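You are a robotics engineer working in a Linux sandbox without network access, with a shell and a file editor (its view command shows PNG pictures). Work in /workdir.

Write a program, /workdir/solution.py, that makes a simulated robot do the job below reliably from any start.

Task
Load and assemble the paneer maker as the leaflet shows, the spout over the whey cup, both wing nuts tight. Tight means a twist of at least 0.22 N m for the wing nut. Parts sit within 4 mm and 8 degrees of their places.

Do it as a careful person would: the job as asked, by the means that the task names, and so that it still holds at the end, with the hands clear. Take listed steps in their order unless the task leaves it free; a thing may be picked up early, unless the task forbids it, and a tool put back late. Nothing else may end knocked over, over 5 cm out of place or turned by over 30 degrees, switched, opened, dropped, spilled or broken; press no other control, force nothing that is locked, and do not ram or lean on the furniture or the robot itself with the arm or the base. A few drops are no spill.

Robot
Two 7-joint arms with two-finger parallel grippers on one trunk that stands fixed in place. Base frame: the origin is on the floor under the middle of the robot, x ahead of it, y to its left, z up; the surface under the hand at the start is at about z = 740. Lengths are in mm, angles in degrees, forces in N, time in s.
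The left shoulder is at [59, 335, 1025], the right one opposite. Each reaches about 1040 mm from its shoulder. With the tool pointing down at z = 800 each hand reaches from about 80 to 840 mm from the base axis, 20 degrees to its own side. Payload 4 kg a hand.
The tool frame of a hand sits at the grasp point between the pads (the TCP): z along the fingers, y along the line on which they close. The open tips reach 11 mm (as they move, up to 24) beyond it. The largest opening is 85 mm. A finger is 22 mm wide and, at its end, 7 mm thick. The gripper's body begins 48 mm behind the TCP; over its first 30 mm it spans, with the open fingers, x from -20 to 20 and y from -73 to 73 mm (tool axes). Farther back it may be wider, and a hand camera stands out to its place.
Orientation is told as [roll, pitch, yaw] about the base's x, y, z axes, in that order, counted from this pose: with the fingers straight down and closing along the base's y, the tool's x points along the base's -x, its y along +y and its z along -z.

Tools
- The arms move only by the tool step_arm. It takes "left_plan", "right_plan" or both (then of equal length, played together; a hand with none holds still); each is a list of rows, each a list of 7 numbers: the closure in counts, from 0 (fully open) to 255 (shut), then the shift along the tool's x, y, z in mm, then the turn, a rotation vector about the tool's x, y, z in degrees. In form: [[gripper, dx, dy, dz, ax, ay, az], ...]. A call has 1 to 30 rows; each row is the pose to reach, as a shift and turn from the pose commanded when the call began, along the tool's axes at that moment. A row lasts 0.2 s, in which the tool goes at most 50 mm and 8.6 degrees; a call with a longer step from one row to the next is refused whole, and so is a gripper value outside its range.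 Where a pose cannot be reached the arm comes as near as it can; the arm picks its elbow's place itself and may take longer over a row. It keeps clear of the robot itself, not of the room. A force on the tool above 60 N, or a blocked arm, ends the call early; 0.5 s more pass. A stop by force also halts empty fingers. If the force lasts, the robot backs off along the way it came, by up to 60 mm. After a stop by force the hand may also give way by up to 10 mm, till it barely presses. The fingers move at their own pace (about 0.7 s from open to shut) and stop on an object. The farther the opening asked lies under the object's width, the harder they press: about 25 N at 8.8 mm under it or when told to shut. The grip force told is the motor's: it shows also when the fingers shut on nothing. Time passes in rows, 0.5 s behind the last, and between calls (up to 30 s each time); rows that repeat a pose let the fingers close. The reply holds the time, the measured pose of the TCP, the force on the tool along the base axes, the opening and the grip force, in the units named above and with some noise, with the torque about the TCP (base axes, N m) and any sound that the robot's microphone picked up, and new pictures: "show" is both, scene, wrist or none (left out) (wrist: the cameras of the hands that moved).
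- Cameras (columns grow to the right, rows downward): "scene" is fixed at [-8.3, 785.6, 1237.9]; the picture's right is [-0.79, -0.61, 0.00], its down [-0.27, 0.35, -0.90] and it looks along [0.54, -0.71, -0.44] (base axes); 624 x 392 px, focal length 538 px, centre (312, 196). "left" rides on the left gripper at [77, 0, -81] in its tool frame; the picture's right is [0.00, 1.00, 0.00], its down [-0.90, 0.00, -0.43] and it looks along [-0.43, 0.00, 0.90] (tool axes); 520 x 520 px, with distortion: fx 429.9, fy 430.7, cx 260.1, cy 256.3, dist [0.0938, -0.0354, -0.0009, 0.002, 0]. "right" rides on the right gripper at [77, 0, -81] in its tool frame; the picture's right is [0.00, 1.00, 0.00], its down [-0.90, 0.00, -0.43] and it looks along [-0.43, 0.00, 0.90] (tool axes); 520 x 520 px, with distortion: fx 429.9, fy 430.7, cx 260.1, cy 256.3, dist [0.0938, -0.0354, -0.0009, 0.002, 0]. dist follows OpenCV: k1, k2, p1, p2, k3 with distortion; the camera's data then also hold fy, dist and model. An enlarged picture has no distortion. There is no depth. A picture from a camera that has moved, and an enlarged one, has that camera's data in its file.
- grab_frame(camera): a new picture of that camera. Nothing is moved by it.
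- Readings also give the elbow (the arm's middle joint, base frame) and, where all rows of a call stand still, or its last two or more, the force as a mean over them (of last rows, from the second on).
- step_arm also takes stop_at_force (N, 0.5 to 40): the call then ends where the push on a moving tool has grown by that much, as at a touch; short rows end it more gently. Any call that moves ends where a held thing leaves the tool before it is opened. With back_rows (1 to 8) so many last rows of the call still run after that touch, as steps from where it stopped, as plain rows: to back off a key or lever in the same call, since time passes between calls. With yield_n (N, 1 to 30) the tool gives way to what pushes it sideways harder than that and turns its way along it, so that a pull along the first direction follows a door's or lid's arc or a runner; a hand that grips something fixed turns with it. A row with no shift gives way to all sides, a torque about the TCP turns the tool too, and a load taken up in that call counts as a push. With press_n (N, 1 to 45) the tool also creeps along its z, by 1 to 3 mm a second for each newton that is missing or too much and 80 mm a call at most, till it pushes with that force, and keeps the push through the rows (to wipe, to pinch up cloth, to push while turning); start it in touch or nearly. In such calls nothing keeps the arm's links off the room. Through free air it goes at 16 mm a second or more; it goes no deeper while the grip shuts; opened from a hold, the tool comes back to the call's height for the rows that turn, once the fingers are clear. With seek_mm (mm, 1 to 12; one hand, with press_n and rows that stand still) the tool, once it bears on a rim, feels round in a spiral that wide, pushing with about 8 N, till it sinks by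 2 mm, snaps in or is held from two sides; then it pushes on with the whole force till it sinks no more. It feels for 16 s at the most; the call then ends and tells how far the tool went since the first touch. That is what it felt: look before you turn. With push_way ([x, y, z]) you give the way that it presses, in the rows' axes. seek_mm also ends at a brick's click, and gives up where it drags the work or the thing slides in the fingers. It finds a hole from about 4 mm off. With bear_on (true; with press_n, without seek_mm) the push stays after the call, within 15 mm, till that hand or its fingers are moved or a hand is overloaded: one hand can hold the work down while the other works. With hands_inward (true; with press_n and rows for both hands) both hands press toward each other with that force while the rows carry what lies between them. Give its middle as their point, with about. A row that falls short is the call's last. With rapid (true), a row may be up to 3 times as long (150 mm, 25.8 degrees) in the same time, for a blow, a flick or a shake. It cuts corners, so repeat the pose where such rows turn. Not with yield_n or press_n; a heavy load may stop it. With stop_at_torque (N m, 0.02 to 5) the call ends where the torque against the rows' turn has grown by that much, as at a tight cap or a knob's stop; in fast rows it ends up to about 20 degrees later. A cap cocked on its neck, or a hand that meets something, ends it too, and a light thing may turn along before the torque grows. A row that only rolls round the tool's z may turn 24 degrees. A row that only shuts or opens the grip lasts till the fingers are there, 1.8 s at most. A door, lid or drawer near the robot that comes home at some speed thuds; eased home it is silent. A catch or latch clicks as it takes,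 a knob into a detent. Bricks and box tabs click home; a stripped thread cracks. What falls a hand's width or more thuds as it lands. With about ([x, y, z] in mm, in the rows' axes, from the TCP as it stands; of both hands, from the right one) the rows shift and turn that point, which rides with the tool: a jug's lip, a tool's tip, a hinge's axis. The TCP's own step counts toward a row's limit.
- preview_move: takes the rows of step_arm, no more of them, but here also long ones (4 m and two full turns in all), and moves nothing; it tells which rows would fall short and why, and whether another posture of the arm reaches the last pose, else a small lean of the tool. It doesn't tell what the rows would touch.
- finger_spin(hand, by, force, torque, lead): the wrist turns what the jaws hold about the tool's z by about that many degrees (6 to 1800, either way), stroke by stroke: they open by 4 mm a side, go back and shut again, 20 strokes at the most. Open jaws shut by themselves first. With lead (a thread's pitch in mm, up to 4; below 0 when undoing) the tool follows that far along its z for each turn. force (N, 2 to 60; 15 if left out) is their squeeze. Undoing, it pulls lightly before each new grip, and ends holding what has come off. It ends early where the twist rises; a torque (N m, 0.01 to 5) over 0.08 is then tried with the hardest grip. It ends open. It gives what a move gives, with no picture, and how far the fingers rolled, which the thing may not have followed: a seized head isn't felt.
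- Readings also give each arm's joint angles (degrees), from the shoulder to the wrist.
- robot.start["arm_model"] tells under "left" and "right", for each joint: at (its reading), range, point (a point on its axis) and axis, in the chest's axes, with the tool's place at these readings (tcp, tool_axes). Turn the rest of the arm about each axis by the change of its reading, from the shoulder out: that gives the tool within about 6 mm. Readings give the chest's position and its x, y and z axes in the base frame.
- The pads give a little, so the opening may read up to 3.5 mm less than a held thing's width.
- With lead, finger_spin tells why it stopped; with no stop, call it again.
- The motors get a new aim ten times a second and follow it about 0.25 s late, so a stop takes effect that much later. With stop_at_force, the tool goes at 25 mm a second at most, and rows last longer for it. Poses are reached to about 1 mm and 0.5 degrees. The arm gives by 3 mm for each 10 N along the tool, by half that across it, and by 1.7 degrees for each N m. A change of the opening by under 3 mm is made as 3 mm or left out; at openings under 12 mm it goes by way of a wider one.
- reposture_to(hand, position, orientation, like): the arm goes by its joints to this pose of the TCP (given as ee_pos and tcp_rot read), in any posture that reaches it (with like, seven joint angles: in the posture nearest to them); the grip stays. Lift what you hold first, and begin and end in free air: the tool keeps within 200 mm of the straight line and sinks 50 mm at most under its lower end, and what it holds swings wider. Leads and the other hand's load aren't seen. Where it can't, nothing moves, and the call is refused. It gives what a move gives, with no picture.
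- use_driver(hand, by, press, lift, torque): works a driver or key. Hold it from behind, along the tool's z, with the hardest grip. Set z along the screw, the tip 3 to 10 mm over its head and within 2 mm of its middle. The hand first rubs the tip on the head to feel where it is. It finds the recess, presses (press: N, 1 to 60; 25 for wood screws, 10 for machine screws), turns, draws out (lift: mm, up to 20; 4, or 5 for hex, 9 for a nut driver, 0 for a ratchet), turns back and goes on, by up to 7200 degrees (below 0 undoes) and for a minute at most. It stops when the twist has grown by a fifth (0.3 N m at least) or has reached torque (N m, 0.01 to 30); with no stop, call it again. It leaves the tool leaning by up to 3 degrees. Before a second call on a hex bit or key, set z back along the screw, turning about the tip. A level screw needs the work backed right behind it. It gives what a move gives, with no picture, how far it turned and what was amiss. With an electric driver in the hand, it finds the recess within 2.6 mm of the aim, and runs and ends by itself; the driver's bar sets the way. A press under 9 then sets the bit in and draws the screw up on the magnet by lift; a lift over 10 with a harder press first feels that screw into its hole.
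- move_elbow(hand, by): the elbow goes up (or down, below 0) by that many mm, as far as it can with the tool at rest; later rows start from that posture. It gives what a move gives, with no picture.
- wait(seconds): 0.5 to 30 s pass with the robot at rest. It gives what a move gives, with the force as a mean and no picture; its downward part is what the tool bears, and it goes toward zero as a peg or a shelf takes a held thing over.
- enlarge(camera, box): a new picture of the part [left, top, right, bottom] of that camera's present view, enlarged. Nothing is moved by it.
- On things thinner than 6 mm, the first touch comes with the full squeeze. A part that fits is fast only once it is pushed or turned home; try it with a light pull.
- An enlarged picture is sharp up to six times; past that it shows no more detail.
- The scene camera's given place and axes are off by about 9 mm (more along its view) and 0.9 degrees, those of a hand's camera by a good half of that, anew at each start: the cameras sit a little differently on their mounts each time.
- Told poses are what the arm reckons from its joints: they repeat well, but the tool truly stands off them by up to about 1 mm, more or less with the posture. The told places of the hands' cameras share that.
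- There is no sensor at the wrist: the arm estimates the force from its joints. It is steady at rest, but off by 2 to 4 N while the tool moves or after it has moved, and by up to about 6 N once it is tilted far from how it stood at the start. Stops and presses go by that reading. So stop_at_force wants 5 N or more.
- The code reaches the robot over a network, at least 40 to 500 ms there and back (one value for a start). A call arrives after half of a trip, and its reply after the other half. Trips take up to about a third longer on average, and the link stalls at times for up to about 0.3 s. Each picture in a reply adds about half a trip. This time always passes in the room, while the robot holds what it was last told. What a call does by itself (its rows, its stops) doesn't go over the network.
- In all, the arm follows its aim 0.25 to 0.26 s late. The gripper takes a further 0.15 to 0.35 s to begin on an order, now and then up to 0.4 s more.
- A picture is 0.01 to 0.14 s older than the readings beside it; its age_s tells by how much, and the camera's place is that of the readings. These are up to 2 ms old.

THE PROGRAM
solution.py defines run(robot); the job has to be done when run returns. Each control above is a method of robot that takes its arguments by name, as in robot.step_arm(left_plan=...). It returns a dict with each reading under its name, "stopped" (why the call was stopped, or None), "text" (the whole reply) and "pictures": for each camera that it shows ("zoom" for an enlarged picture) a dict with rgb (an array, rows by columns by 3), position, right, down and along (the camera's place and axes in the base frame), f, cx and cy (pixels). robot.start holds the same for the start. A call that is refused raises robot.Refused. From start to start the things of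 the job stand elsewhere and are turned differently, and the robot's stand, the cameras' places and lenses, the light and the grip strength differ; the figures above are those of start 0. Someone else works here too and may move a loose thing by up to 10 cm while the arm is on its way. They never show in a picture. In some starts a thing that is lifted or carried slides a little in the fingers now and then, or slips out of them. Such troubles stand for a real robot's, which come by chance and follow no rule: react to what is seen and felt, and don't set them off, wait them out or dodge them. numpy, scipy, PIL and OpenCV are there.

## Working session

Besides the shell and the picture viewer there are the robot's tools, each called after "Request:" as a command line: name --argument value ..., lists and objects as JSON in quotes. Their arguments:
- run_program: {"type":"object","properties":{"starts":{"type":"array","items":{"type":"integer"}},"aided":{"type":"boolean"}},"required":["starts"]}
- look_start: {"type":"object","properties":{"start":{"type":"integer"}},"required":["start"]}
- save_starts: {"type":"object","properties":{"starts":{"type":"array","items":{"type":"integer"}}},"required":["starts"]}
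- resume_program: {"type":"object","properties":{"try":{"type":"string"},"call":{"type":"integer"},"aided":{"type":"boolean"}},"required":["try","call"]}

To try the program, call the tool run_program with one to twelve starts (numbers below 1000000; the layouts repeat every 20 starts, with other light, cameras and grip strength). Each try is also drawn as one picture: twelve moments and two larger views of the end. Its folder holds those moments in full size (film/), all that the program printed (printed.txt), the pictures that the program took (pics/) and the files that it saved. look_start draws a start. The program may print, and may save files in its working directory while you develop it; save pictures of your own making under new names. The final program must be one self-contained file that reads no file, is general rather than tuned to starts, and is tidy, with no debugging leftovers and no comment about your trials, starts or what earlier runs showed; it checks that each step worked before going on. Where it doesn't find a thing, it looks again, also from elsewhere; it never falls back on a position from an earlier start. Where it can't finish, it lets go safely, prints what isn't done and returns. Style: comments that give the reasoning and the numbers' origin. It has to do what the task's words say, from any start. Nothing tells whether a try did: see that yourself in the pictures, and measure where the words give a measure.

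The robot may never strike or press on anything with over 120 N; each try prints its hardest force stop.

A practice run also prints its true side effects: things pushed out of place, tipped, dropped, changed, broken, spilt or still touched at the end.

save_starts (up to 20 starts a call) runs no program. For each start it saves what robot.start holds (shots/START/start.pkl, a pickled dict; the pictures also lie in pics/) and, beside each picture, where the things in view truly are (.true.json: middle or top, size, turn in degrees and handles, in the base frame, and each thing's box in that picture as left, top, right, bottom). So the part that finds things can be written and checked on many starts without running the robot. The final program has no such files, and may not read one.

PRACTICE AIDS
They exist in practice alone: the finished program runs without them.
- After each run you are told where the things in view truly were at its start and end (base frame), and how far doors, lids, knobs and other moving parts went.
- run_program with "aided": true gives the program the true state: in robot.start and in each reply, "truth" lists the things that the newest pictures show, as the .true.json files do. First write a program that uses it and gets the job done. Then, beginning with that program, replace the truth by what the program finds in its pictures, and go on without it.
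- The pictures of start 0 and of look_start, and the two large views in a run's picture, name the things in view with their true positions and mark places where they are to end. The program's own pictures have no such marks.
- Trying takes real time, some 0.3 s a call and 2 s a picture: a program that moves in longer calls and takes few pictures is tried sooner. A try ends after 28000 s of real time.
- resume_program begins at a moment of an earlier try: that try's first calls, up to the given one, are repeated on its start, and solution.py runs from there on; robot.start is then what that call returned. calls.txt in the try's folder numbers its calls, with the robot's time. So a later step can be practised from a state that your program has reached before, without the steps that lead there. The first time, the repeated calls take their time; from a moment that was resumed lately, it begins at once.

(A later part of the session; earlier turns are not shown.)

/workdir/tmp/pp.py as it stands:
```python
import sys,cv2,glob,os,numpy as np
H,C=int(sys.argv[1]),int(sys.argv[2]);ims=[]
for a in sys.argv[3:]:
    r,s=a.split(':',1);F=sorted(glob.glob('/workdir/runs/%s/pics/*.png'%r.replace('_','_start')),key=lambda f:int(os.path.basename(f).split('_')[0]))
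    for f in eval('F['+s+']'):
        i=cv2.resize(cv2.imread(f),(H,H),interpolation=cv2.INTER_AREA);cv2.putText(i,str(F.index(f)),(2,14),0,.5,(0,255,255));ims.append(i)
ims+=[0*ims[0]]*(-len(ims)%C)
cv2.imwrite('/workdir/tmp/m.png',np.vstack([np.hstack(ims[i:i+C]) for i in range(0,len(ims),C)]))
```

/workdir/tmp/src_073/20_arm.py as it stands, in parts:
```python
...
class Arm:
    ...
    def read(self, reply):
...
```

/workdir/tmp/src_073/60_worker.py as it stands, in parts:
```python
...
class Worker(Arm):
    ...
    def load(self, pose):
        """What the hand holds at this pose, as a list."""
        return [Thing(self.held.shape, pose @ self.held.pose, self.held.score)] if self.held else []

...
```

Request:
run_program --starts '[440,441,446,450,452,453,454,456,457,458,463,478]'

```text
start 440: the program ran to its end; ended at 1849 s after 858 calls; force stops 0; side effects: none; picture: runs/073_start440/film.png
truly, at the start (base frame, mm): paneer maker base middle [468.0, 32.0, 846.0], turned 169.0 degrees; drip dish middle [606.0, 411.0, 759.0], turned -40.0 degrees; whey cup middle [344.0, -166.0, 762.0], turned 71.0 degrees; drain disc middle [378.0, 370.0, 754.0], turned 103.0 degrees; cake of curd middle [474.0, 343.0, 758.0], turned -72.0 degrees; drain disc middle [474.0, 450.0, 754.0], turned -84.0 degrees; cake of curd middle [369.0, 217.0, 758.0], turned 9.0 degrees; cheese hoop middle [561.0, 238.0, 781.0], turned 23.0 degrees; follower middle [451.0, 232.0, 768.0], turned 13.0 degrees; press bar middle [580.0, -236.0, 757.0], turned -76.0 degrees; spring seat middle [319.0, -354.0, 750.0], turned 89.0 degrees; press spring middle [399.0, -175.0, 765.0], turned 130.0 degrees; thick washer middle [477.0, -172.0, 752.0],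 turned 149.0 degrees; spring seat middle [464.0, -231.0, 754.0], turned -19.0 degrees; press spring middle [512.0, -289.0, 765.0], turned 164.0 degrees; thick washer middle [510.0, -348.0, 752.0], turned -173.0 degrees
truly, at the end (base frame, mm): paneer maker base middle [468.0, 32.0, 846.0], turned 169.0 degrees; drip dish middle [466.0, 18.0, 798.0], turned 170.0 degrees; whey cup middle [478.0, 89.0, 774.0], turned -52.0 degrees; drain disc middle [465.0, 8.0, 798.0], turned 24.0 degrees; cake of curd middle [465.0, 7.0, 834.0], turned -109.0 degrees; drain disc middle [465.0, 7.0, 822.0], turned -142.0 degrees; cake of curd middle [464.0, 7.0, 810.0], turned 95.0 degrees; cheese hoop middle [464.0, 7.0, 825.0], turned -5.0 degrees; follower middle [464.0, 7.0, 860.0], turned -10.0 degrees; press bar middle [463.0, 7.0, 886.0], turned -10.0 degrees; spring seat middle [542.0, -8.0, 897.0], turned 36.0 degrees; press spring middle [385.0, 23.0, 916.0], turned 92.0 degrees; thick washer middle [385.0, 22.0, 933.0], turned 174.0 degrees; spring seat middle [385.0, 22.0, 897.0], turned 28.0 degrees; press spring middle [542.0, -8.0, 916.0], turned -168.0 degrees; thick washer middle [542.0, -7.0, 933.0], turned -139.0 degrees
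The paneer maker is loaded and assembled, and both wing nuts are tight.

start 441: the program ran to its end; ended at 1637 s after 885 calls; force stops 0; side effects: none; picture: runs/073_start441/film.png
truly, at the start (base frame, mm): paneer maker base middle [418.0, 61.0, 846.0], turned 1.0 degrees; drip dish middle [595.0, 480.0, 756.0], turned 167.0 degrees; whey cup middle [314.0, -235.0, 759.0], turned 173.0 degrees; drain disc middle [322.0, 485.0, 751.0], turned -46.0 degrees; cake of curd middle [421.0, 456.0, 758.0], turned -154.0 degrees; drain disc middle [365.0, 356.0, 754.0], turned -95.0 degrees; cake of curd middle [326.0, 270.0, 758.0], turned 175.0 degrees; cheese hoop middle [593.0, 268.0, 781.0], turned 122.0 degrees; follower middle [437.0, 268.0, 768.0], turned 151.0 degrees; press bar middle [562.0, -210.0, 757.0], turned -90.0 degrees; spring seat middle [405.0, -129.0, 754.0], turned -76.0 degrees; press spring middle [630.0, -166.0, 748.0], turned 104.0 degrees; thick washer middle [502.0, -177.0, 752.0], turned 11.0 degrees; spring seat middle [437.0, -292.0, 754.0], turned -35.0 degrees; press spring middle [338.0, -163.0, 765.0], turned 47.0 degrees; thick washer middle [377.0, -261.0, 752.0], turned -70.0 degrees
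truly, at the end (base frame, mm): paneer maker base middle [417.0, 60.0, 846.0], turned 1.0 degrees; drip dish middle [416.0, 73.0, 798.0], turned 1.0 degrees; cake of curd middle [418.0, 84.0, 810.0], turned 117.0 degrees; cheese hoop middle [418.0, 84.0, 825.0], turned 90.0 degrees; follower middle [418.0, 84.0, 860.0], turned 124.0 degrees; press bar middle [416.0, 84.0, 886.0], turned 1.0 degrees; spring seat middle [497.0, 87.0, 897.0], turned -65.0 degrees; press spring middle [336.0, 83.0, 916.0], turned 38.0 degrees; thick washer middle [496.0, 86.0, 933.0], turned 30.0 degrees; spring seat middle [337.0, 82.0, 897.0], turned -67.0 degrees; press spring middle [497.0, 86.0, 916.0], turned -21.0 degrees; thick washer middle [336.0, 83.0, 933.0], turned -115.0 degrees; wing nut middle [336.0, 83.0, 946.0], turned -150.0 degrees; wing nut middle [496.0, 87.0, 946.0], turned -173.0 degrees; curd board middle [464.0, 349.0, 745.0], turned -95.0 degrees; spring board middle [467.0, -210.0, 751.0], turned -90.0 degrees
Trying again: the thick washer is no longer where it was.
Trying again: the thick washer is not where it seemed to be.
Trying again: the wing nut is not where it seemed to be.
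The paneer maker is loaded and assembled, and both wing nuts are tight.

start 446: the program ran to its end; ended at 1648 s after 863 calls; force stops 0; side effects: none; picture: runs/073_start446/film.png
truly, at the start (base frame, mm): paneer maker base middle [693.0, -137.0, 846.0], turned 16.0 degrees; drip dish middle [740.0, 309.0, 758.0], turned -171.0 degrees; whey cup middle [697.0, -496.0, 762.0], turned -88.0 degrees; drain disc middle [824.0, 165.0, 750.0], turned -165.0 degrees; cake of curd middle [637.0, 311.0, 755.0], turned 80.0 degrees; drain disc middle [563.0, 165.0, 754.0], turned -85.0 degrees; cake of curd middle [669.0, 63.0, 758.0], turned -3.0 degrees; cheese hoop middle [812.0, 58.0, 777.0], turned -109.0 degrees; follower middle [516.0, 64.0, 764.0], turned 164.0 degrees; press bar middle [790.0, -470.0, 757.0], turned 89.0 degrees; spring seat middle [724.0, -351.0, 754.0], turned 82.0 degrees; press spring middle [651.0, -449.0, 765.0], turned 64.0 degrees; thick washer middle [657.0, -362.0, 752.0], turned -178.0 degrees; spring seat middle [714.0, -411.0, 754.0], turned 12.0 degrees; press spring middle [508.0, -434.0, 748.0], turned -82.0 degrees; thick washer middle [576.0, -334.0, 752.0], turned -4.0 degrees
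truly, at the end (base frame, mm): paneer maker base middle [693.0, -137.0, 846.0], turned 16.0 degrees; drip dish middle [690.0, -123.0, 798.0], turned 15.0 degrees; whey cup middle [709.0, -193.0, 774.0], turned -101.0 degrees; drain disc middle [686.0, -113.0, 822.0], turned 120.0 degrees; cake of curd middle [687.0, -113.0, 834.0], turned -16.0 degrees; drain disc middle [687.0, -112.0, 798.0], turned -55.0 degrees; cake of curd middle [686.0, -112.0, 810.0], turned 28.0 degrees; cheese hoop middle [686.0, -113.0, 825.0], turned -164.0 degrees; follower middle [686.0, -113.0, 860.0], turned -52.0 degrees; press bar middle [686.0, -113.0, 886.0], turned -164.0 degrees; spring seat middle [609.0, -135.0, 897.0], turned 98.0 degrees; press spring middle [609.0, -135.0, 916.0], turned 92.0 degrees; thick washer middle [763.0, -91.0, 933.0], turned 155.0 degrees; spring seat middle [763.0, -91.0, 897.0], turned 13.0 degrees; press spring middle [762.0, -90.0, 916.0], turned 59.0 degrees; thick washer middle [609.0, -136.0, 933.0], turned 76.0 degrees
Trying again: the whey cup is no longer where it was.
The paneer maker is loaded and assembled, and both wing nuts are tight.

start 450: the program ran to its end; ended at 1872 s after 919 calls; force stops 0; side effects: none; picture: runs/073_start450/film.png
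truly, at the start (base frame, mm): paneer maker base middle [595.0, -44.0, 846.0], turned -18.0 degrees; drip dish middle [737.0, 305.0, 758.0], turned -96.0 degrees; whey cup middle [607.0, -380.0, 762.0], turned -90.0 degrees; drain disc middle [484.0, 399.0, 750.0], turned 135.0 degrees; cake of curd middle [615.0, 412.0, 755.0], turned 48.0 degrees; drain disc middle [491.0, 307.0, 754.0], turned 157.0 degrees; cake of curd middle [598.0, 277.0, 758.0], turned -102.0 degrees; cheese hoop middle [731.0, 192.0, 781.0], turned -178.0 degrees; follower middle [517.0, 228.0, 768.0], turned -101.0 degrees; press bar middle [712.0, -310.0, 757.0], turned -90.0 degrees; spring seat middle [761.0, -262.0, 752.0], turned -179.0 degrees; press spring middle [544.0, -223.0, 765.0], turned 55.0 degrees; thick washer middle [458.0, -279.0, 742.0], turned 172.0 degrees; spring seat middle [562.0, -318.0, 754.0], turned -160.0 degrees; press spring middle [644.0, -314.0, 765.0], turned -80.0 degrees; thick washer middle [655.0, -241.0, 752.0], turned 13.0 degrees
truly, at the end (base frame, mm): paneer maker base middle [595.0, -44.0, 846.0], turned -18.0 degrees; drip dish middle [600.0, -30.0, 798.0], turned -17.0 degrees; whey cup middle [577.0, -100.0, 774.0], turned -18.0 degrees; drain disc middle [604.0, -21.0, 822.0], turned 132.0 degrees; cake of curd middle [604.0, -21.0, 810.0], turned -60.0 degrees; drain disc middle [604.0, -20.0, 798.0], turned 111.0 degrees; cake of curd middle [604.0, -21.0, 834.0], turned -142.0 degrees; cheese hoop middle [604.0, -21.0, 825.0], turned 105.0 degrees; follower middle [604.0, -21.0, 860.0], turned -136.0 degrees; press bar middle [603.0, -21.0, 886.0], turned 162.0 degrees; spring seat middle [527.0, 4.0, 897.0], turned -74.0 degrees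; press spring middle [527.0, 5.0, 916.0], turned 79.0 degrees; thick washer middle [526.0, 5.0, 933.0], turned -162.0 degrees; spring seat middle [679.0, -46.0, 897.0], turned 87.0 degrees; press spring middle [679.0, -45.0, 916.0], turned -65.0 degrees; wing nut middle [679.0, -45.0, 946.0], turned 138.0 degrees
Trying again: the drip dish does not sit right.
Trying again: the cheese hoop is not in the fingers.
The paneer maker is loaded and assembled, and both wing nuts are tight.

start 452: the program ran to its end; ended at 1480 s after 815 calls; force stops 0; side effects: none; picture: runs/073_start452/film.png
truly, at the start (base frame, mm): paneer maker base middle [687.0, -13.0, 846.0], turned -87.0 degrees; drip dish middle [816.0, 376.0, 758.0], turned -142.0 degrees; whey cup middle [729.0, -380.0, 762.0], turned 9.0 degrees; drain disc middle [567.0, 397.0, 754.0], turned 92.0 degrees; cake of curd middle [679.0, 351.0, 758.0], turned -99.0 degrees; drain disc middle [550.0, 255.0, 754.0], turned 53.0 degrees; cake of curd middle [670.0, 152.0, 758.0], turned -124.0 degrees; cheese hoop middle [691.0, 234.0, 781.0], turned 167.0 degrees; follower middle [528.0, 146.0, 763.0], turned 148.0 degrees; press bar middle [784.0, -240.0, 757.0], turned 69.0 degrees; spring seat middle [513.0, -401.0, 744.0], turned -43.0 degrees; press spring middle [642.0, -303.0, 765.0], turned -74.0 degrees; thick washer middle [664.0, -221.0, 752.0], turned 55.0 degrees; spring seat middle [518.0, -256.0, 750.0], turned -71.0 degrees; press spring middle [622.0, -266.0, 765.0], turned -58.0 degrees; thick washer middle [604.0, -219.0, 752.0], turned 66.0 degrees
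truly, at the end (base frame, mm): paneer maker base middle [687.0, -13.0, 846.0], turned -87.0 degrees; drip dish middle [701.0, -12.0, 798.0], turned -87.0 degrees; whey cup middle [629.0, -16.0, 774.0], turned 38.0 degrees; drain disc middle [713.0, -12.0, 798.0], turned -23.0 degrees; cake of curd middle [712.0, -12.0, 810.0], turned -145.0 degrees; drain disc middle [712.0, -13.0, 822.0], turned -47.0 degrees; cake of curd middle [711.0, -12.0, 834.0], turned -61.0 degrees; cheese hoop middle [712.0, -12.0, 825.0], turned 133.0 degrees; follower middle [712.0, -12.0, 860.0], turned 178.0 degrees; press bar middle [712.0, -11.0, 886.0], turned 93.0 degrees; spring seat middle [716.0, -91.0, 897.0], turned 133.0 degrees; press spring middle [715.0, -91.0, 916.0], turned -32.0 degrees; thick washer middle [709.0, 69.0, 933.0], turned 34.0 degrees; spring seat middle [709.0, 69.0, 897.0], turned 99.0 degrees; press spring middle [709.0, 69.0, 916.0], turned -79.0 degrees; thick washer middle [716.0, -92.0, 933.0], turned 116.0 degrees
The paneer maker is loaded and assembled, and both wing nuts are tight.

start 453: the program ran to its end; ended at 1892 s after 893 calls; force stops 0; side effects: none; picture: runs/073_start453/film.png
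truly, at the start (base frame, mm): paneer maker base middle [541.0, -29.0, 846.0], turned 69.0 degrees; drip dish middle [597.0, 368.0, 758.0], turned -59.0 degrees; whey cup middle [557.0, -380.0, 762.0], turned -90.0 degrees; drain disc middle [435.0, 366.0, 752.0], turned -2.0 degrees; cake of curd middle [577.0, 255.0, 758.0], turned -91.0 degrees; drain disc middle [430.0, 292.0, 752.0], turned -168.0 degrees; cake of curd middle [556.0, 164.0, 758.0], turned 153.0 degrees; cheese hoop middle [664.0, 209.0, 781.0], turned -161.0 degrees; follower middle [415.0, 209.0, 764.0], turned 110.0 degrees; press bar middle [686.0, -360.0, 757.0], turned 85.0 degrees; spring seat middle [409.0, -243.0, 744.0], turned -100.0 degrees; press spring middle [505.0, -222.0, 765.0], turned -144.0 degrees; thick washer middle [508.0, -339.0, 752.0], turned 125.0 degrees; spring seat middle [444.0, -384.0, 754.0], turned -21.0 degrees; press spring middle [523.0, -293.0, 765.0], turned -44.0 degrees; thick washer middle [611.0, -395.0, 752.0], turned -40.0 degrees
truly, at the end (base frame, mm): paneer maker base middle [542.0, -29.0, 846.0], turned 69.0 degrees; drip dish middle [528.0, -24.0, 798.0], turned 69.0 degrees; whey cup middle [597.0, -49.0, 774.0], turned -59.0 degrees; drain disc middle [518.0, -19.0, 822.0], turned -112.0 degrees; cake of curd middle [518.0, -20.0, 834.0], turned -138.0 degrees; drain disc middle [518.0, -20.0, 798.0], turned 178.0 degrees; cake of curd middle [519.0, -20.0, 810.0], turned -174.0 degrees; cheese hoop middle [519.0, -19.0, 825.0], turned 152.0 degrees; follower middle [518.0, -20.0, 860.0], turned 148.0 degrees; press bar middle [519.0, -21.0, 886.0], turned 69.0 degrees; spring seat middle [547.0, 54.0, 897.0], turned -163.0 degrees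; press spring middle [491.0, -95.0, 916.0], turned -125.0 degrees; thick washer middle [546.0, 55.0, 933.0], turned 162.0 degrees; spring seat middle [490.0, -95.0, 897.0], turned 20.0 degrees; press spring middle [547.0, 55.0, 916.0], turned -28.0 degrees; thick washer middle [490.0, -95.0, 933.0], turned 8.0 degrees
Trying again: the drain disc does not go into its place.
Trying again: the drain disc does not go into its place.
Trying again: the drain disc does not go into its place.
The paneer maker is loaded and assembled, and both wing nuts are tight.

start 454: the program ran to its end; ended at 1900 s after 820 calls; force stops 0; side effects: none; picture: runs/073_start454/film.png
truly, at the start (base frame, mm): paneer maker base middle [577.0, 16.0, 846.0], turned 149.0 degrees; drip dish middle [703.0, 452.0, 755.0], turned 149.0 degrees; whey cup middle [413.0, -170.0, 758.0], turned 108.0 degrees; drain disc middle [571.0, 212.0, 754.0], turned -56.0 degrees; cake of curd middle [537.0, 424.0, 758.0], turned 33.0 degrees; drain disc middle [469.0, 346.0, 754.0], turned -101.0 degrees; cake of curd middle [548.0, 331.0, 758.0], turned -101.0 degrees; cheese hoop middle [684.0, 271.0, 781.0], turned 110.0 degrees; follower middle [458.0, 229.0, 768.0], turned -106.0 degrees; press bar middle [662.0, -260.0, 757.0], turned -90.0 degrees; spring seat middle [520.0, -166.0, 754.0], turned 149.0 degrees; press spring middle [412.0, -291.0, 755.0], turned -131.0 degrees; thick washer middle [413.0, -235.0, 742.0], turned 34.0 degrees; spring seat middle [545.0, -232.0, 754.0], turned -23.0 degrees; press spring middle [615.0, -194.0, 765.0], turned -86.0 degrees; thick washer middle [713.0, -180.0, 749.0], turned 93.0 degrees
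truly, at the end (base frame, mm): paneer maker base middle [577.0, 16.0, 846.0], turned 149.0 degrees; drip dish middle [570.0, 3.0, 798.0], turned 148.0 degrees; whey cup middle [607.0, 67.0, 774.0], turned 105.0 degrees; drain disc middle [564.0, -6.0, 822.0], turned -104.0 degrees; cake of curd middle [565.0, -6.0, 834.0], turned -41.0 degrees; drain disc middle [564.0, -6.0, 798.0], turned 167.0 degrees; cake of curd middle [564.0, -6.0, 810.0], turned -80.0 degrees; cheese hoop middle [564.0, -6.0, 825.0], turned 57.0 degrees; follower middle [565.0, -6.0, 860.0], turned -151.0 degrees; press bar middle [565.0, -5.0, 886.0], turned 149.0 degrees; spring seat middle [633.0, -46.0, 897.0], turned -144.0 degrees; press spring middle [495.0, 37.0, 916.0], turned -165.0 degrees; thick washer middle [632.0, -46.0, 933.0], turned -55.0 degrees; spring seat middle [496.0, 36.0, 897.0], turned 5.0 degrees; press spring middle [632.0, -47.0, 916.0], turned 30.0 degrees; thick washer middle [495.0, 36.0, 933.0], turned 169.0 degrees
The paneer maker is loaded and assembled, and both wing nuts are tight.

start 456: the program ran to its end; ended at 2033 s after 942 calls; force stops 0; side effects: none; picture: runs/073_start456/film.png
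truly, at the start (base frame, mm): paneer maker base middle [571.0, 59.0, 846.0], turned 164.0 degrees; drip dish middle [712.0, 487.0, 758.0], turned -166.0 degrees; whey cup middle [569.0, -280.0, 762.0], turned -159.0 degrees; drain disc middle [426.0, 260.0, 752.0], turned 152.0 degrees; cake of curd middle [594.0, 481.0, 758.0], turned 32.0 degrees; drain disc middle [410.0, 508.0, 744.0], turned 170.0 degrees; cake of curd middle [684.0, 317.0, 758.0], turned -151.0 degrees; cheese hoop middle [511.0, 469.0, 781.0], turned 174.0 degrees; follower middle [457.0, 344.0, 768.0], turned -110.0 degrees; press bar middle [662.0, -210.0, 757.0], turned -90.0 degrees; spring seat middle [411.0, -290.0, 744.0], turned 67.0 degrees; press spring middle [603.0, -155.0, 765.0], turned -18.0 degrees; thick washer middle [539.0, -191.0, 752.0], turned -109.0 degrees; spring seat middle [712.0, -277.0, 751.0], turned -77.0 degrees; press spring middle [501.0, -188.0, 765.0], turned -86.0 degrees; thick washer middle [504.0, -248.0, 752.0], turned 159.0 degrees
truly, at the end (base frame, mm): paneer maker base middle [571.0, 59.0, 846.0], turned 164.0 degrees; drip dish middle [568.0, 46.0, 798.0], turned 163.0 degrees; whey cup middle [586.0, 115.0, 774.0], turned -128.0 degrees; drain disc middle [564.0, 35.0, 798.0], turned 24.0 degrees; cake of curd middle [565.0, 35.0, 834.0], turned -27.0 degrees; cake of curd middle [564.0, 35.0, 810.0], turned -104.0 degrees; cheese hoop middle [565.0, 34.0, 825.0], turned 108.0 degrees; follower middle [565.0, 35.0, 860.0], turned -161.0 degrees; press bar middle [564.0, 35.0, 886.0], turned 164.0 degrees; spring seat middle [487.0, 57.0, 897.0], turned 41.0 degrees; press spring middle [640.0, 13.0, 916.0], turned -141.0 degrees;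 thick washer middle [487.0, 58.0, 933.0], turned -87.0 degrees; spring seat middle [640.0, 13.0, 897.0], turned 27.0 degrees; press spring middle [488.0, 57.0, 916.0], turned -70.0 degrees; thick washer middle [640.0, 13.0, 933.0], turned -48.0 degrees; wing nut middle [487.0, 57.0, 946.0], turned 172.0 degrees
The paneer maker is loaded and assembled, and both wing nuts are tight.

start 457: the program ran to its end; ended at 1533 s after 841 calls; force stops 0; side effects: none; picture: runs/073_start457/film.png
truly, at the start (base frame, mm): paneer maker base middle [481.0, -33.0, 846.0], turned 98.0 degrees; drip dish middle [632.0, 392.0, 757.0], turned 33.0 degrees; whey cup middle [534.0, -361.0, 762.0], turned 120.0 degrees; drain disc middle [394.0, 325.0, 751.0], turned -114.0 degrees; cake of curd middle [396.0, 140.0, 754.0], turned 148.0 degrees; drain disc middle [489.0, 350.0, 754.0], turned 36.0 degrees; cake of curd middle [528.0, 254.0, 758.0], turned -88.0 degrees; cheese hoop middle [647.0, 215.0, 781.0], turned -31.0 degrees; follower middle [550.0, 180.0, 768.0], turned 175.0 degrees; press bar middle [658.0, -350.0, 757.0], turned -131.0 degrees; spring seat middle [447.0, -336.0, 754.0], turned 0.0 degrees; press spring middle [364.0, -352.0, 755.0], turned 104.0 degrees; thick washer middle [570.0, -217.0, 752.0], turned 166.0 degrees; spring seat middle [373.0, -267.0, 752.0], turned 92.0 degrees; press spring middle [608.0, -227.0, 765.0], turned -67.0 degrees; thick washer middle [444.0, -282.0, 752.0], turned -180.0 degrees
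truly, at the end (base frame, mm): paneer maker base middle [481.0, -33.0, 846.0], turned 98.0 degrees; drip dish middle [467.0, -36.0, 798.0], turned 97.0 degrees; whey cup middle [539.0, -26.0, 774.0], turned 157.0 degrees; drain disc middle [456.0, -37.0, 822.0], turned -55.0 degrees; cake of curd middle [456.0, -36.0, 834.0], turned -141.0 degrees; drain disc middle [456.0, -36.0, 798.0], turned -177.0 degrees; cake of curd middle [456.0, -36.0, 810.0], turned -74.0 degrees; cheese hoop middle [456.0, -36.0, 825.0], turned -72.0 degrees; follower middle [456.0, -36.0, 860.0], turned 141.0 degrees; press bar middle [457.0, -36.0, 886.0], turned -82.0 degrees; spring seat middle [446.0, 43.0, 897.0], turned 2.0 degrees; press spring middle [445.0, 44.0, 916.0], turned 105.0 degrees; thick washer middle [446.0, 44.0, 933.0], turned -158.0 degrees; spring seat middle [467.0, -115.0, 897.0], turned 8.0 degrees; press spring middle [467.0, -115.0, 916.0], turned -50.0 degrees; thick washer middle [467.0, -115.0, 933.0], turned -158.0 degrees
The paneer maker is loaded and assembled, and both wing nuts are tight.

start 458: the program ran to its end; ended at 1653 s after 872 calls; force stops 0; side effects: none; picture: runs/073_start458/film.png
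truly, at the start (base frame, mm): paneer maker base middle [661.0, -63.0, 846.0], turned -1.0 degrees; drip dish middle [776.0, 313.0, 758.0], turned -164.0 degrees; whey cup middle [641.0, -433.0, 762.0], turned -92.0 degrees; drain disc middle [542.0, 229.0, 754.0], turned -112.0 degrees; cake of curd middle [643.0, 272.0, 758.0], turned -83.0 degrees; drain disc middle [520.0, 111.0, 750.0], turned 132.0 degrees; cake of curd middle [652.0, 191.0, 758.0], turned -83.0 degrees; cheese hoop middle [792.0, 147.0, 781.0], turned -52.0 degrees; follower middle [622.0, 105.0, 768.0], turned -83.0 degrees; press bar middle [799.0, -447.0, 756.0], turned 54.0 degrees; spring seat middle [801.0, -283.0, 752.0], turned 54.0 degrees; press spring middle [526.0, -442.0, 765.0], turned -172.0 degrees; thick washer middle [683.0, -279.0, 752.0], turned -92.0 degrees; spring seat middle [618.0, -293.0, 754.0], turned -123.0 degrees; press spring middle [525.0, -321.0, 765.0], turned -107.0 degrees; thick washer middle [677.0, -367.0, 752.0], turned -107.0 degrees
truly, at the end (base frame, mm): paneer maker base middle [661.0, -63.0, 846.0], turned -1.0 degrees; drip dish middle [661.0, -49.0, 798.0], turned -1.0 degrees; whey cup middle [660.0, -122.0, 774.0], turned -2.0 degrees; drain disc middle [660.0, -39.0, 798.0], turned -161.0 degrees; cake of curd middle [661.0, -39.0, 834.0], turned 133.0 degrees; drain disc middle [661.0, -38.0, 822.0], turned -12.0 degrees; cake of curd middle [661.0, -39.0, 810.0], turned -95.0 degrees; cheese hoop middle [660.0, -38.0, 825.0], turned -70.0 degrees; follower middle [660.0, -38.0, 860.0], turned -91.0 degrees; press bar middle [662.0, -38.0, 886.0], turned -1.0 degrees; spring seat middle [582.0, -36.0, 897.0], turned 129.0 degrees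; press spring middle [582.0, -37.0, 916.0], turned -130.0 degrees; thick washer middle [582.0, -36.0, 933.0], turned -67.0 degrees; spring seat middle [742.0, -40.0, 897.0], turned -46.0 degrees; press spring middle [742.0, -41.0, 916.0], turned -155.0 degrees; thick washer middle [742.0, -40.0, 933.0], turned -132.0 degrees
Trying again: the drip dish does not go into its place.
The paneer maker is loaded and assembled, and both wing nuts are tight.

start 463: the program ran to its end; ended at 1659 s after 889 calls; force stops 0; side effects: none; picture: runs/073_start463/film.png
truly, at the start (base frame, mm): paneer maker base middle [562.0, -78.0, 846.0], turned -75.0 degrees; drip dish middle [698.0, 312.0, 758.0], turned -9.0 degrees; whey cup middle [553.0, -334.0, 762.0], turned 123.0 degrees; drain disc middle [479.0, 109.0, 753.0], turned -138.0 degrees; cake of curd middle [556.0, 335.0, 758.0], turned 175.0 degrees; drain disc middle [486.0, 202.0, 754.0], turned -45.0 degrees; cake of curd middle [462.0, 337.0, 754.0], turned -29.0 degrees; cheese hoop middle [731.0, 141.0, 781.0], turned -9.0 degrees; follower middle [567.0, 129.0, 768.0], turned 90.0 degrees; press bar middle [712.0, -360.0, 757.0], turned -90.0 degrees; spring seat middle [555.0, -276.0, 754.0], turned 162.0 degrees; press spring middle [468.0, -374.0, 755.0], turned 5.0 degrees; thick washer middle [631.0, -305.0, 752.0], turned 29.0 degrees; spring seat middle [762.0, -412.0, 751.0], turned 150.0 degrees; press spring middle [460.0, -440.0, 755.0], turned 101.0 degrees; thick washer middle [658.0, -379.0, 752.0], turned 159.0 degrees
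truly, at the end (base frame, mm): paneer maker base middle [563.0, -78.0, 846.0], turned -75.0 degrees; drip dish middle [576.0, -74.0, 798.0], turned -77.0 degrees; whey cup middle [507.0, -93.0, 774.0], turned -180.0 degrees; drain disc middle [588.0, -71.0, 822.0], turned 143.0 degrees; cake of curd middle [587.0, -71.0, 810.0], turned 158.0 degrees; drain disc middle [587.0, -71.0, 798.0], turned -48.0 degrees; cake of curd middle [587.0, -72.0, 834.0], turned -144.0 degrees; cheese hoop middle [588.0, -71.0, 825.0], turned -27.0 degrees; follower middle [588.0, -71.0, 860.0], turned 72.0 degrees; press bar middle [587.0, -71.0, 886.0], turned 105.0 degrees; spring seat middle [607.0, -148.0, 897.0], turned 180.0 degrees; press spring middle [567.0, 6.0, 916.0], turned 104.0 degrees; thick washer middle [608.0, -148.0, 933.0], turned 38.0 degrees; spring seat middle [567.0, 6.0, 897.0], turned -102.0 degrees; press spring middle [608.0, -149.0, 916.0], turned 136.0 degrees; thick washer middle [567.0, 6.0, 933.0], turned -164.0 degrees
Trying again: the drip dish is not in the fingers.
Trying again: the drip dish is no longer where it was.
Trying again: the drip dish is not where it seemed to be.
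Trying again: the drip dish is not in the fingers.
The paneer maker is loaded and assembled, and both wing nuts are tight.

start 478: the program ran to its end; ended at 1993 s after 903 calls; force stops 0; side effects: none; picture: runs/073_start478/film.png
truly, at the start (base frame, mm): paneer maker base middle [661.0, -63.0, 846.0], turned -1.0 degrees; drip dish middle [776.0, 313.0, 758.0], turned -164.0 degrees; whey cup middle [641.0, -433.0, 762.0], turned -92.0 degrees; drain disc middle [542.0, 229.0, 754.0], turned -112.0 degrees; cake of curd middle [643.0, 272.0, 758.0], turned -83.0 degrees; drain disc middle [520.0, 111.0, 750.0], turned 132.0 degrees; cake of curd middle [652.0, 191.0, 758.0], turned -83.0 degrees; cheese hoop middle [792.0, 147.0, 781.0], turned -52.0 degrees; follower middle [622.0, 105.0, 768.0], turned -83.0 degrees; press bar middle [799.0, -447.0, 756.0], turned 54.0 degrees; spring seat middle [801.0, -283.0, 752.0], turned 54.0 degrees; press spring middle [526.0, -442.0, 765.0], turned -172.0 degrees; thick washer middle [683.0, -279.0, 752.0], turned -92.0 degrees; spring seat middle [618.0, -293.0, 754.0], turned -123.0 degrees; press spring middle [525.0, -321.0, 765.0], turned -107.0 degrees; thick washer middle [677.0, -367.0, 752.0], turned -107.0 degrees
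truly, at the end (base frame, mm): paneer maker base middle [661.0, -63.0, 846.0], turned -1.0 degrees; drip dish middle [661.0, -49.0, 798.0], turned -5.0 degrees; whey cup middle [660.0, -121.0, 774.0], turned -1.0 degrees; drain disc middle [662.0, -39.0, 798.0], turned -164.0 degrees; cake of curd middle [662.0, -40.0, 834.0], turned 130.0 degrees; drain disc middle [663.0, -39.0, 822.0], turned -9.0 degrees; cake of curd middle [662.0, -39.0, 810.0], turned -101.0 degrees; cheese hoop middle [663.0, -39.0, 825.0], turned -70.0 degrees; follower middle [664.0, -39.0, 860.0], turned -96.0 degrees; press bar middle [661.0, -38.0, 886.0], turned -2.0 degrees; spring seat middle [582.0, -37.0, 897.0], turned 138.0 degrees; press spring middle [581.0, -36.0, 916.0], turned -128.0 degrees; thick washer middle [582.0, -36.0, 933.0], turned -70.0 degrees; spring seat middle [742.0, -40.0, 897.0], turned -161.0 degrees; press spring middle [741.0, -40.0, 916.0], turned -156.0 degrees; thick washer middle [742.0, -40.0, 933.0], turned -47.0 degrees
Trying again: the drip dish does not go into its place.
Trying again: the thick washer is not in the fingers.
Trying again: the wing nut is not in the fingers.
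The paneer maker is loaded and assembled, and both wing nuts are tight.
```

```bash
cd /workdir && python - <<'E'
import cv2,glob,numpy as np
ims=[]
for r in sorted(glob.glob('runs/073_*')):
    f=sorted(glob.glob(r+'/film/11_*.png'))[0];i=cv2.imread(f);i=cv2.resize(i,(468,294),interpolation=cv2.INTER_AREA);cv2.putText(i,r[-3:],(4,285),0,.7,(0,255,255),2);ims.append(i)
cv2.imwrite('tmp/m.png',np.vstack([np.hstack(ims[i:i+3]) for i in range(0,12,3)]))
E
```

```text
(no output)
```

View /workdir/tmp/m.png

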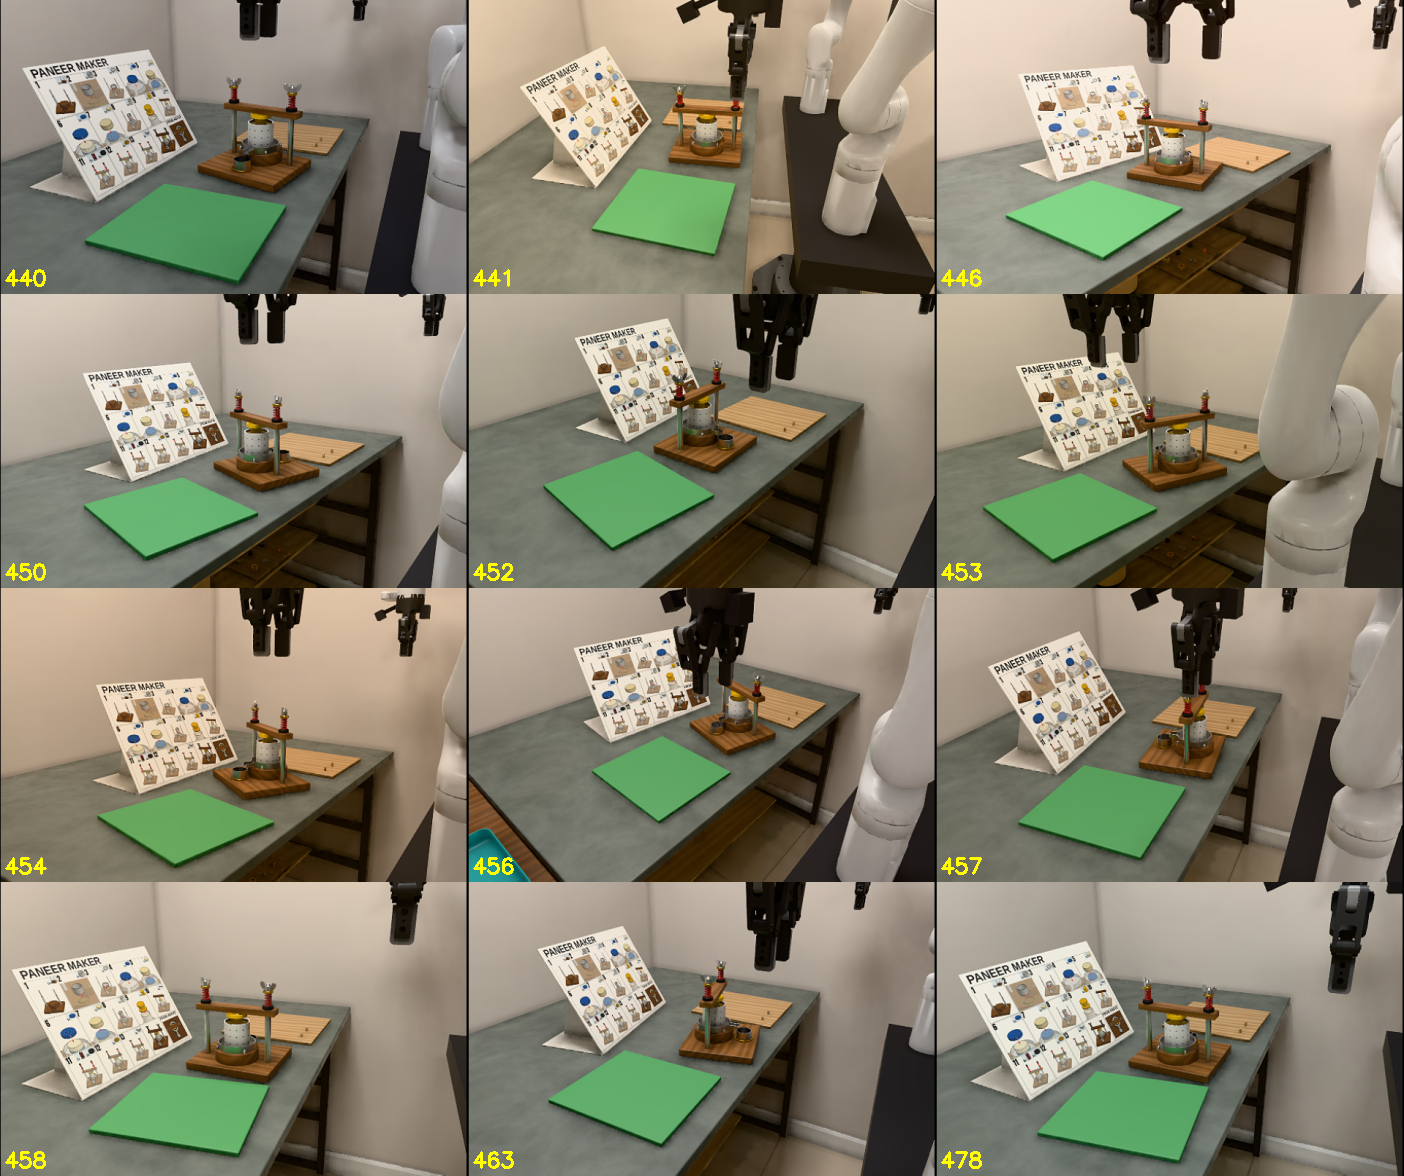

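```bash
cd /workdir && python tmp/pp.py 200 8 073_453:58:90 073_458:50:66
```

```text
(no output)
```

View /workdir/tmp/m.png

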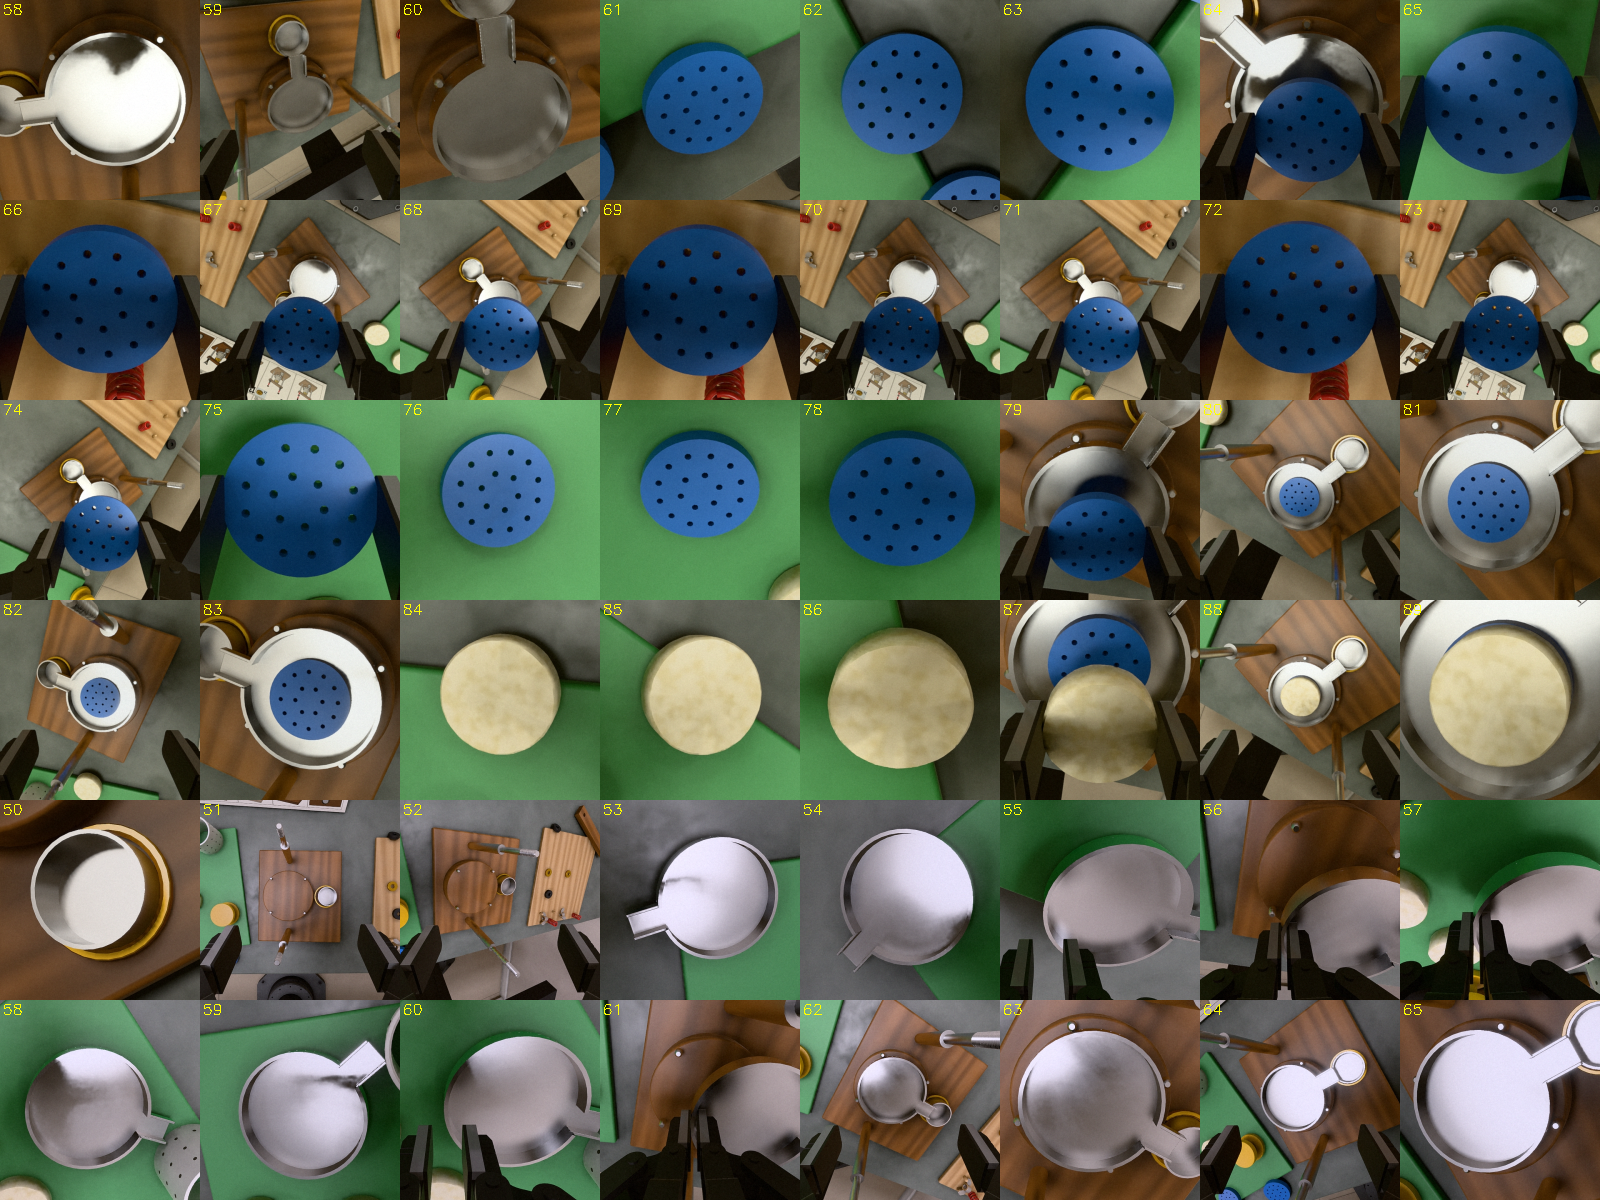

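```bash
cd /workdir && python - <<'E'
import glob,os,json
F=sorted(glob.glob('runs/073_start453/pics/*.png'),key=lambda f:int(os.path.basename(f).split('_')[0]))
for i in range(63,77):
    d=json.load(open(F[i][:-3]+'json'));print(i,os.path.basename(F[i]),d['position'],d['along'])
L=open('runs/073_start453/calls.txt').read().split('\n')
idx=[k for k,l in enumerate(L) if 'enlarge' in l or 'grab' in l]
a,b=idx[64-3],idx[70-3]
print(' | '.join(l.replace(' s ',' ').replace('step_arm','s') for l in L[a:b+1]))
E
cat src/20_arm.py | sed -n 95,225p
```

```text
63 166_zoom.png [373.6, 346.7, 892.7] [0.324, -0.2963, -0.8984]
64 174_zoom.png [541.9, -73.7, 943.2] [-0.1087, 0.2458, -0.9632]
65 177_zoom.png [461.5, 217.8, 890.2] [0.0867, 0.266, -0.9601]
66 180_zoom.png [400.2, -242.5, 893.7] [0.277, -0.0404, -0.96]
67 197_zoom.png [438.3, -28.2, 1127.4] [0.3455, 0.0, -0.9384]
68 199_zoom.png [644.3, -27.5, 1128.0] [-0.3426, -0.0031, -0.9395]
69 201_zoom.png [400.2, -242.4, 893.1] [0.2836, -0.0407, -0.9581]
70 217_zoom.png [439.6, -30.1, 1128.4] [0.3396, 0.0065, -0.9405]
71 220_zoom.png [644.3, -29.4, 1128.7] [-0.3371, 0.0028, -0.9414]
72 222_zoom.png [406.1, -242.5, 898.3] [0.229, -0.0564, -0.9718]
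73 238_zoom.png [438.9, -29.6, 1128.3] [0.3394, 0.0056, -0.9406]
74 240_zoom.png [643.8, -28.8, 1128.3] [-0.3368, -0.0023, -0.9416]
75 244_zoom.png [519.8, 395.8, 900.9] [0.2882, -0.1688, -0.9426]
76 251_zoom.png [501.1, 405.7, 980.3] [0.243, -0.2427, -0.9391]
146 390.1 enlarge | 147 395.9 s | 148 397.3 s | 149 397.6 enlarge | 150 403.8 s | 151 406.9 s | 152 407.1 enlarge | 153 408.9 s | 154 410.9 s | 155 413.1 s | 156 415.5 s | 157 417.9 s | 158 420.0 s | 159 422.5 s | 160 424.9 s | 161 427.2 s | 162 429.6 s | 163 432.0 s | 164 434.3 s | 165 435.7 s | 166 439.8 s | 167 440.1 enlarge | 168 443.9 s | 169 444.2 enlarge | 170 449.9 s | 171 450.2 enlarge | 172 452.0 s | 173 454.1 s | 174 456.5 s | 175 459.0 s | 176 461.4 s | 177 463.7 s | 178 466.1 s | 179 468.3 s | 180 470.7 s | 181 473.0 s | 182 475.5 s | 183 477.6 s | 184 479.0 s | 185 483.2 s | 186 483.4 enlarge
            np.arccos(np.clip(hand[:, 2, 2], -1, 1)), np.arctan2(hand[:, 2, 1], -hand[:, 2, 0])]))

    def leeway(self, poses):
        """How many degrees the joints stay inside their ranges at these poses; 2 mm from the wall count as one."""
        joints = self.posture(poses)
        bulges = (np.reshape(poses, (-1, 4, 4))[:, :3] @ BULGES.T).transpose(0, 2, 1)
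        return np.minimum(np.minimum(joints - JOINT_LOW, JOINT_HIGH - joints).min(1),
                          (self.wall.distance(bulges) - GIRTHS).min(1) / 2)

    def elbows(self, poses):
        """Where the elbow will be at each pose. The robot gets there by the least change of its joints,
        which swings the elbow far aside when the hand rolls."""
        joints, places = self.joints.copy(), []
        for wanted in self.mirror @ np.array(poses) @ self.mirror @ shift(0, 0, -WRIST_TO_TCP) @ turn(180 * EZ):
            for _ in range(2):
                frames, axes = joint_frames(joints)
                rates = np.hstack([np.radians(np.cross(axes, (frames[-1] - frames[:-1])[:, :3, 3])), axes])
                miss = np.r_[(wanted - frames[-1])[:3, 3], turn_vector(wanted @ inverse(frames[-1]))]
                joints += rates @ np.linalg.solve(rates.T @ rates + 0.01 * np.eye(6), miss)
            places.append(frames[3, :3, 3])
        return carry(self.mirror, places)

    def free_rows(self, poses):
        """How many of the poses leave the elbow clear of the wall. If none does, the elbow is raised first."""
        for _ in range(4):
            now, *gaps = self.wall.distance(self.elbows([self.aim, *poses]))
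            count = np.argmin([gap > min(ELBOW_GIRTH, now - 1) for gap in gaps] + [False])
            if count:
                return count
            trace("elbow", dict(note=(now, self.joints)))
            with contextlib.suppress(self.robot.Refused):
                self.read(self.robot.move_elbow(hand=self.side, by=100))
        raise Setback("the elbow would touch the wall")

    def strain(self, poses):
        """A cost for each pose: an upright hand and joints far from their ends are best."""
        leeway = self.leeway(poses)
        tilt = np.degrees(np.arccos(np.clip(-poses[..., 2, 2], -1, 1)))
        cost = 2.5 * ramp(leeway, 20, 0) + (tilt / 40) ** 2 + (self.posture(poses)[:, 6] / 300) ** 2
        return np.where(leeway > 0, cost, np.inf)

    def forearm(self, pose):
        around, lift, _, elbow = self.posture(pose)[0, :4]
        return Thing(FOREARM_SHAPE, shift(carry(pose, -WRIST_TO_TCP * EZ))
                     @ turn(-self.sign * around * EZ) @ turn((lift + elbow) * EY))

    def way(self, start, end, step):
        """The straight way, rolling round the side that the last joint allows; None if there is none."""
        for extra_roll in (0, -360, 360):
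            poses = between(start, end, step, extra_roll=extra_roll)
            if self.leeway(poses).min() > -4 and np.abs(np.diff(self.posture([start] + poses), axis=0)).max() < 60:
                return poses
        return None

    def send(self, rows, **options):
        """One call of step_arm, with rows of shift and turn."""
        plan = np.column_stack([np.full(len(rows), self.closure), rows]).round(3).tolist()
        try:
            reply = self.read(self.robot.step_arm(**{self.side + "_plan": plan}, **options))
        except self.robot.Refused as why:
            raise Setback(f"the robot refused a move: {why}") from None
        self.aim = self.aim @ shift_and_turn(rows[-1])
        if not self.stopped and ("out of reach" in reply["text"] or length((self.aim - self.pose)[:3, 3]) > 5):
            self.stopped = "it fell short"
        if self.stopped:
            self.aim = self.pose
        self.trim_aim()

    def play(self, poses, **options):
        """Go through the poses. Returns False if the robot stopped on the way."""
        while poses:
            count = self.free_rows(poses[:23])     # 23 rows stay under a half turn
            steps, poses = inverse(self.aim) @ np.array(poses[:count]), poses[count:]
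            self.send(np.hstack([steps[:, :3, 3], turn_vector(steps)]), **options)
            if self.stopped:
                return False
        return True

    def move(self, pose, step, **options):
        return self.play(between(self.aim, pose, step), **options)

    def roll(self, angle, step, **options):
        """Turn about the tool's z alone. Returns the torque that is then felt against a clockwise turn."""
        angles = spaced(0, angle or 1e-3, step)[1:]
        while len(angles):
            count = self.free_rows([self.aim @ turn(angle * EZ) for angle in angles])
            self.send(np.outer(angles[:count], [0, 0, 0, 0, 0, 1]), **options)
            angles = [] if self.stopped else angles[count:] - angles[count - 1]
        return -self.torque @ self.pose[:3, 2]

    def set_opening(self, width):
        closure = float(np.clip(round(255 * (1 - width / FULL_OPENING)), 0, 255))
        if closure != self.closure:
            self.closure = closure
            self.send(np.zeros((1, 6)))

    def reposture(self, pose):
        """Go by the joints to the elbow-up posture at this pose. Returns False if the robot finds no way."""
        angles = Rotation.from_matrix((pose @ FINGERS_DOWN)[:3, :3]).as_euler("xyz", degrees=True)
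        try:
            self.read(self.robot.reposture_to(hand=self.side, position=pose[:3, 3].tolist(),
                                              orientation=angles.tolist(), like=self.posture(pose)[0].tolist()))
        except self.robot.Refused:
            return False
        self.aim = self.pose if self.stopped else self.correction @ pose
        return not self.stopped

    def picture(self, middle, half):
        """A square cut of the camera's view. Always an enlarged picture, as these have no distortion."""
        middle = np.clip(middle, half, FRAME - half)
        box = [int(round(v)) for v in (*(middle - half), *(middle + half))]
        picture = self.robot.enlarge(camera=self.side, box=box)["pictures"]["zoom"]
        view = View(picture, self.camera, self.opening, self.correction)
        self.pose = view.tool      # newer than the last move's reading
        self.trim_aim()
        return view

    def look(self, things=(), margin=0.0):
        """A picture of the whole view, or of some things with a margin (mm) round them."""
        if not things:
            return self.picture(np.zeros(2), FRAME // 2)
        camera = self.pose @ self.camera.mount @ self.camera.error
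        local = carry(inverse(camera), np.vstack([thing.skin for thing in things]))
        scale = FOCAL / np.maximum(local[:, 2:], 1.0)
        low, high = (FRAME / 2 + end(scale * (local[:, :2] + out), 0) for end, out in ((np.min, -margin), (np.max, margin)))
        return self.picture(np.round((low + high) / 2),
                            int(np.clip(max(high - low) / 2, FRAME / 12, FRAME / 2)))      # sharp up to six times

    def look_in_quarters(self):
        """The whole view as four overlapping pictures, for things of a fingernail's size."""
        return [self.picture(np.array(corner), int(0.29 * FRAME)) for corner in itertools.product((0, FRAME), repeat=2)]
```

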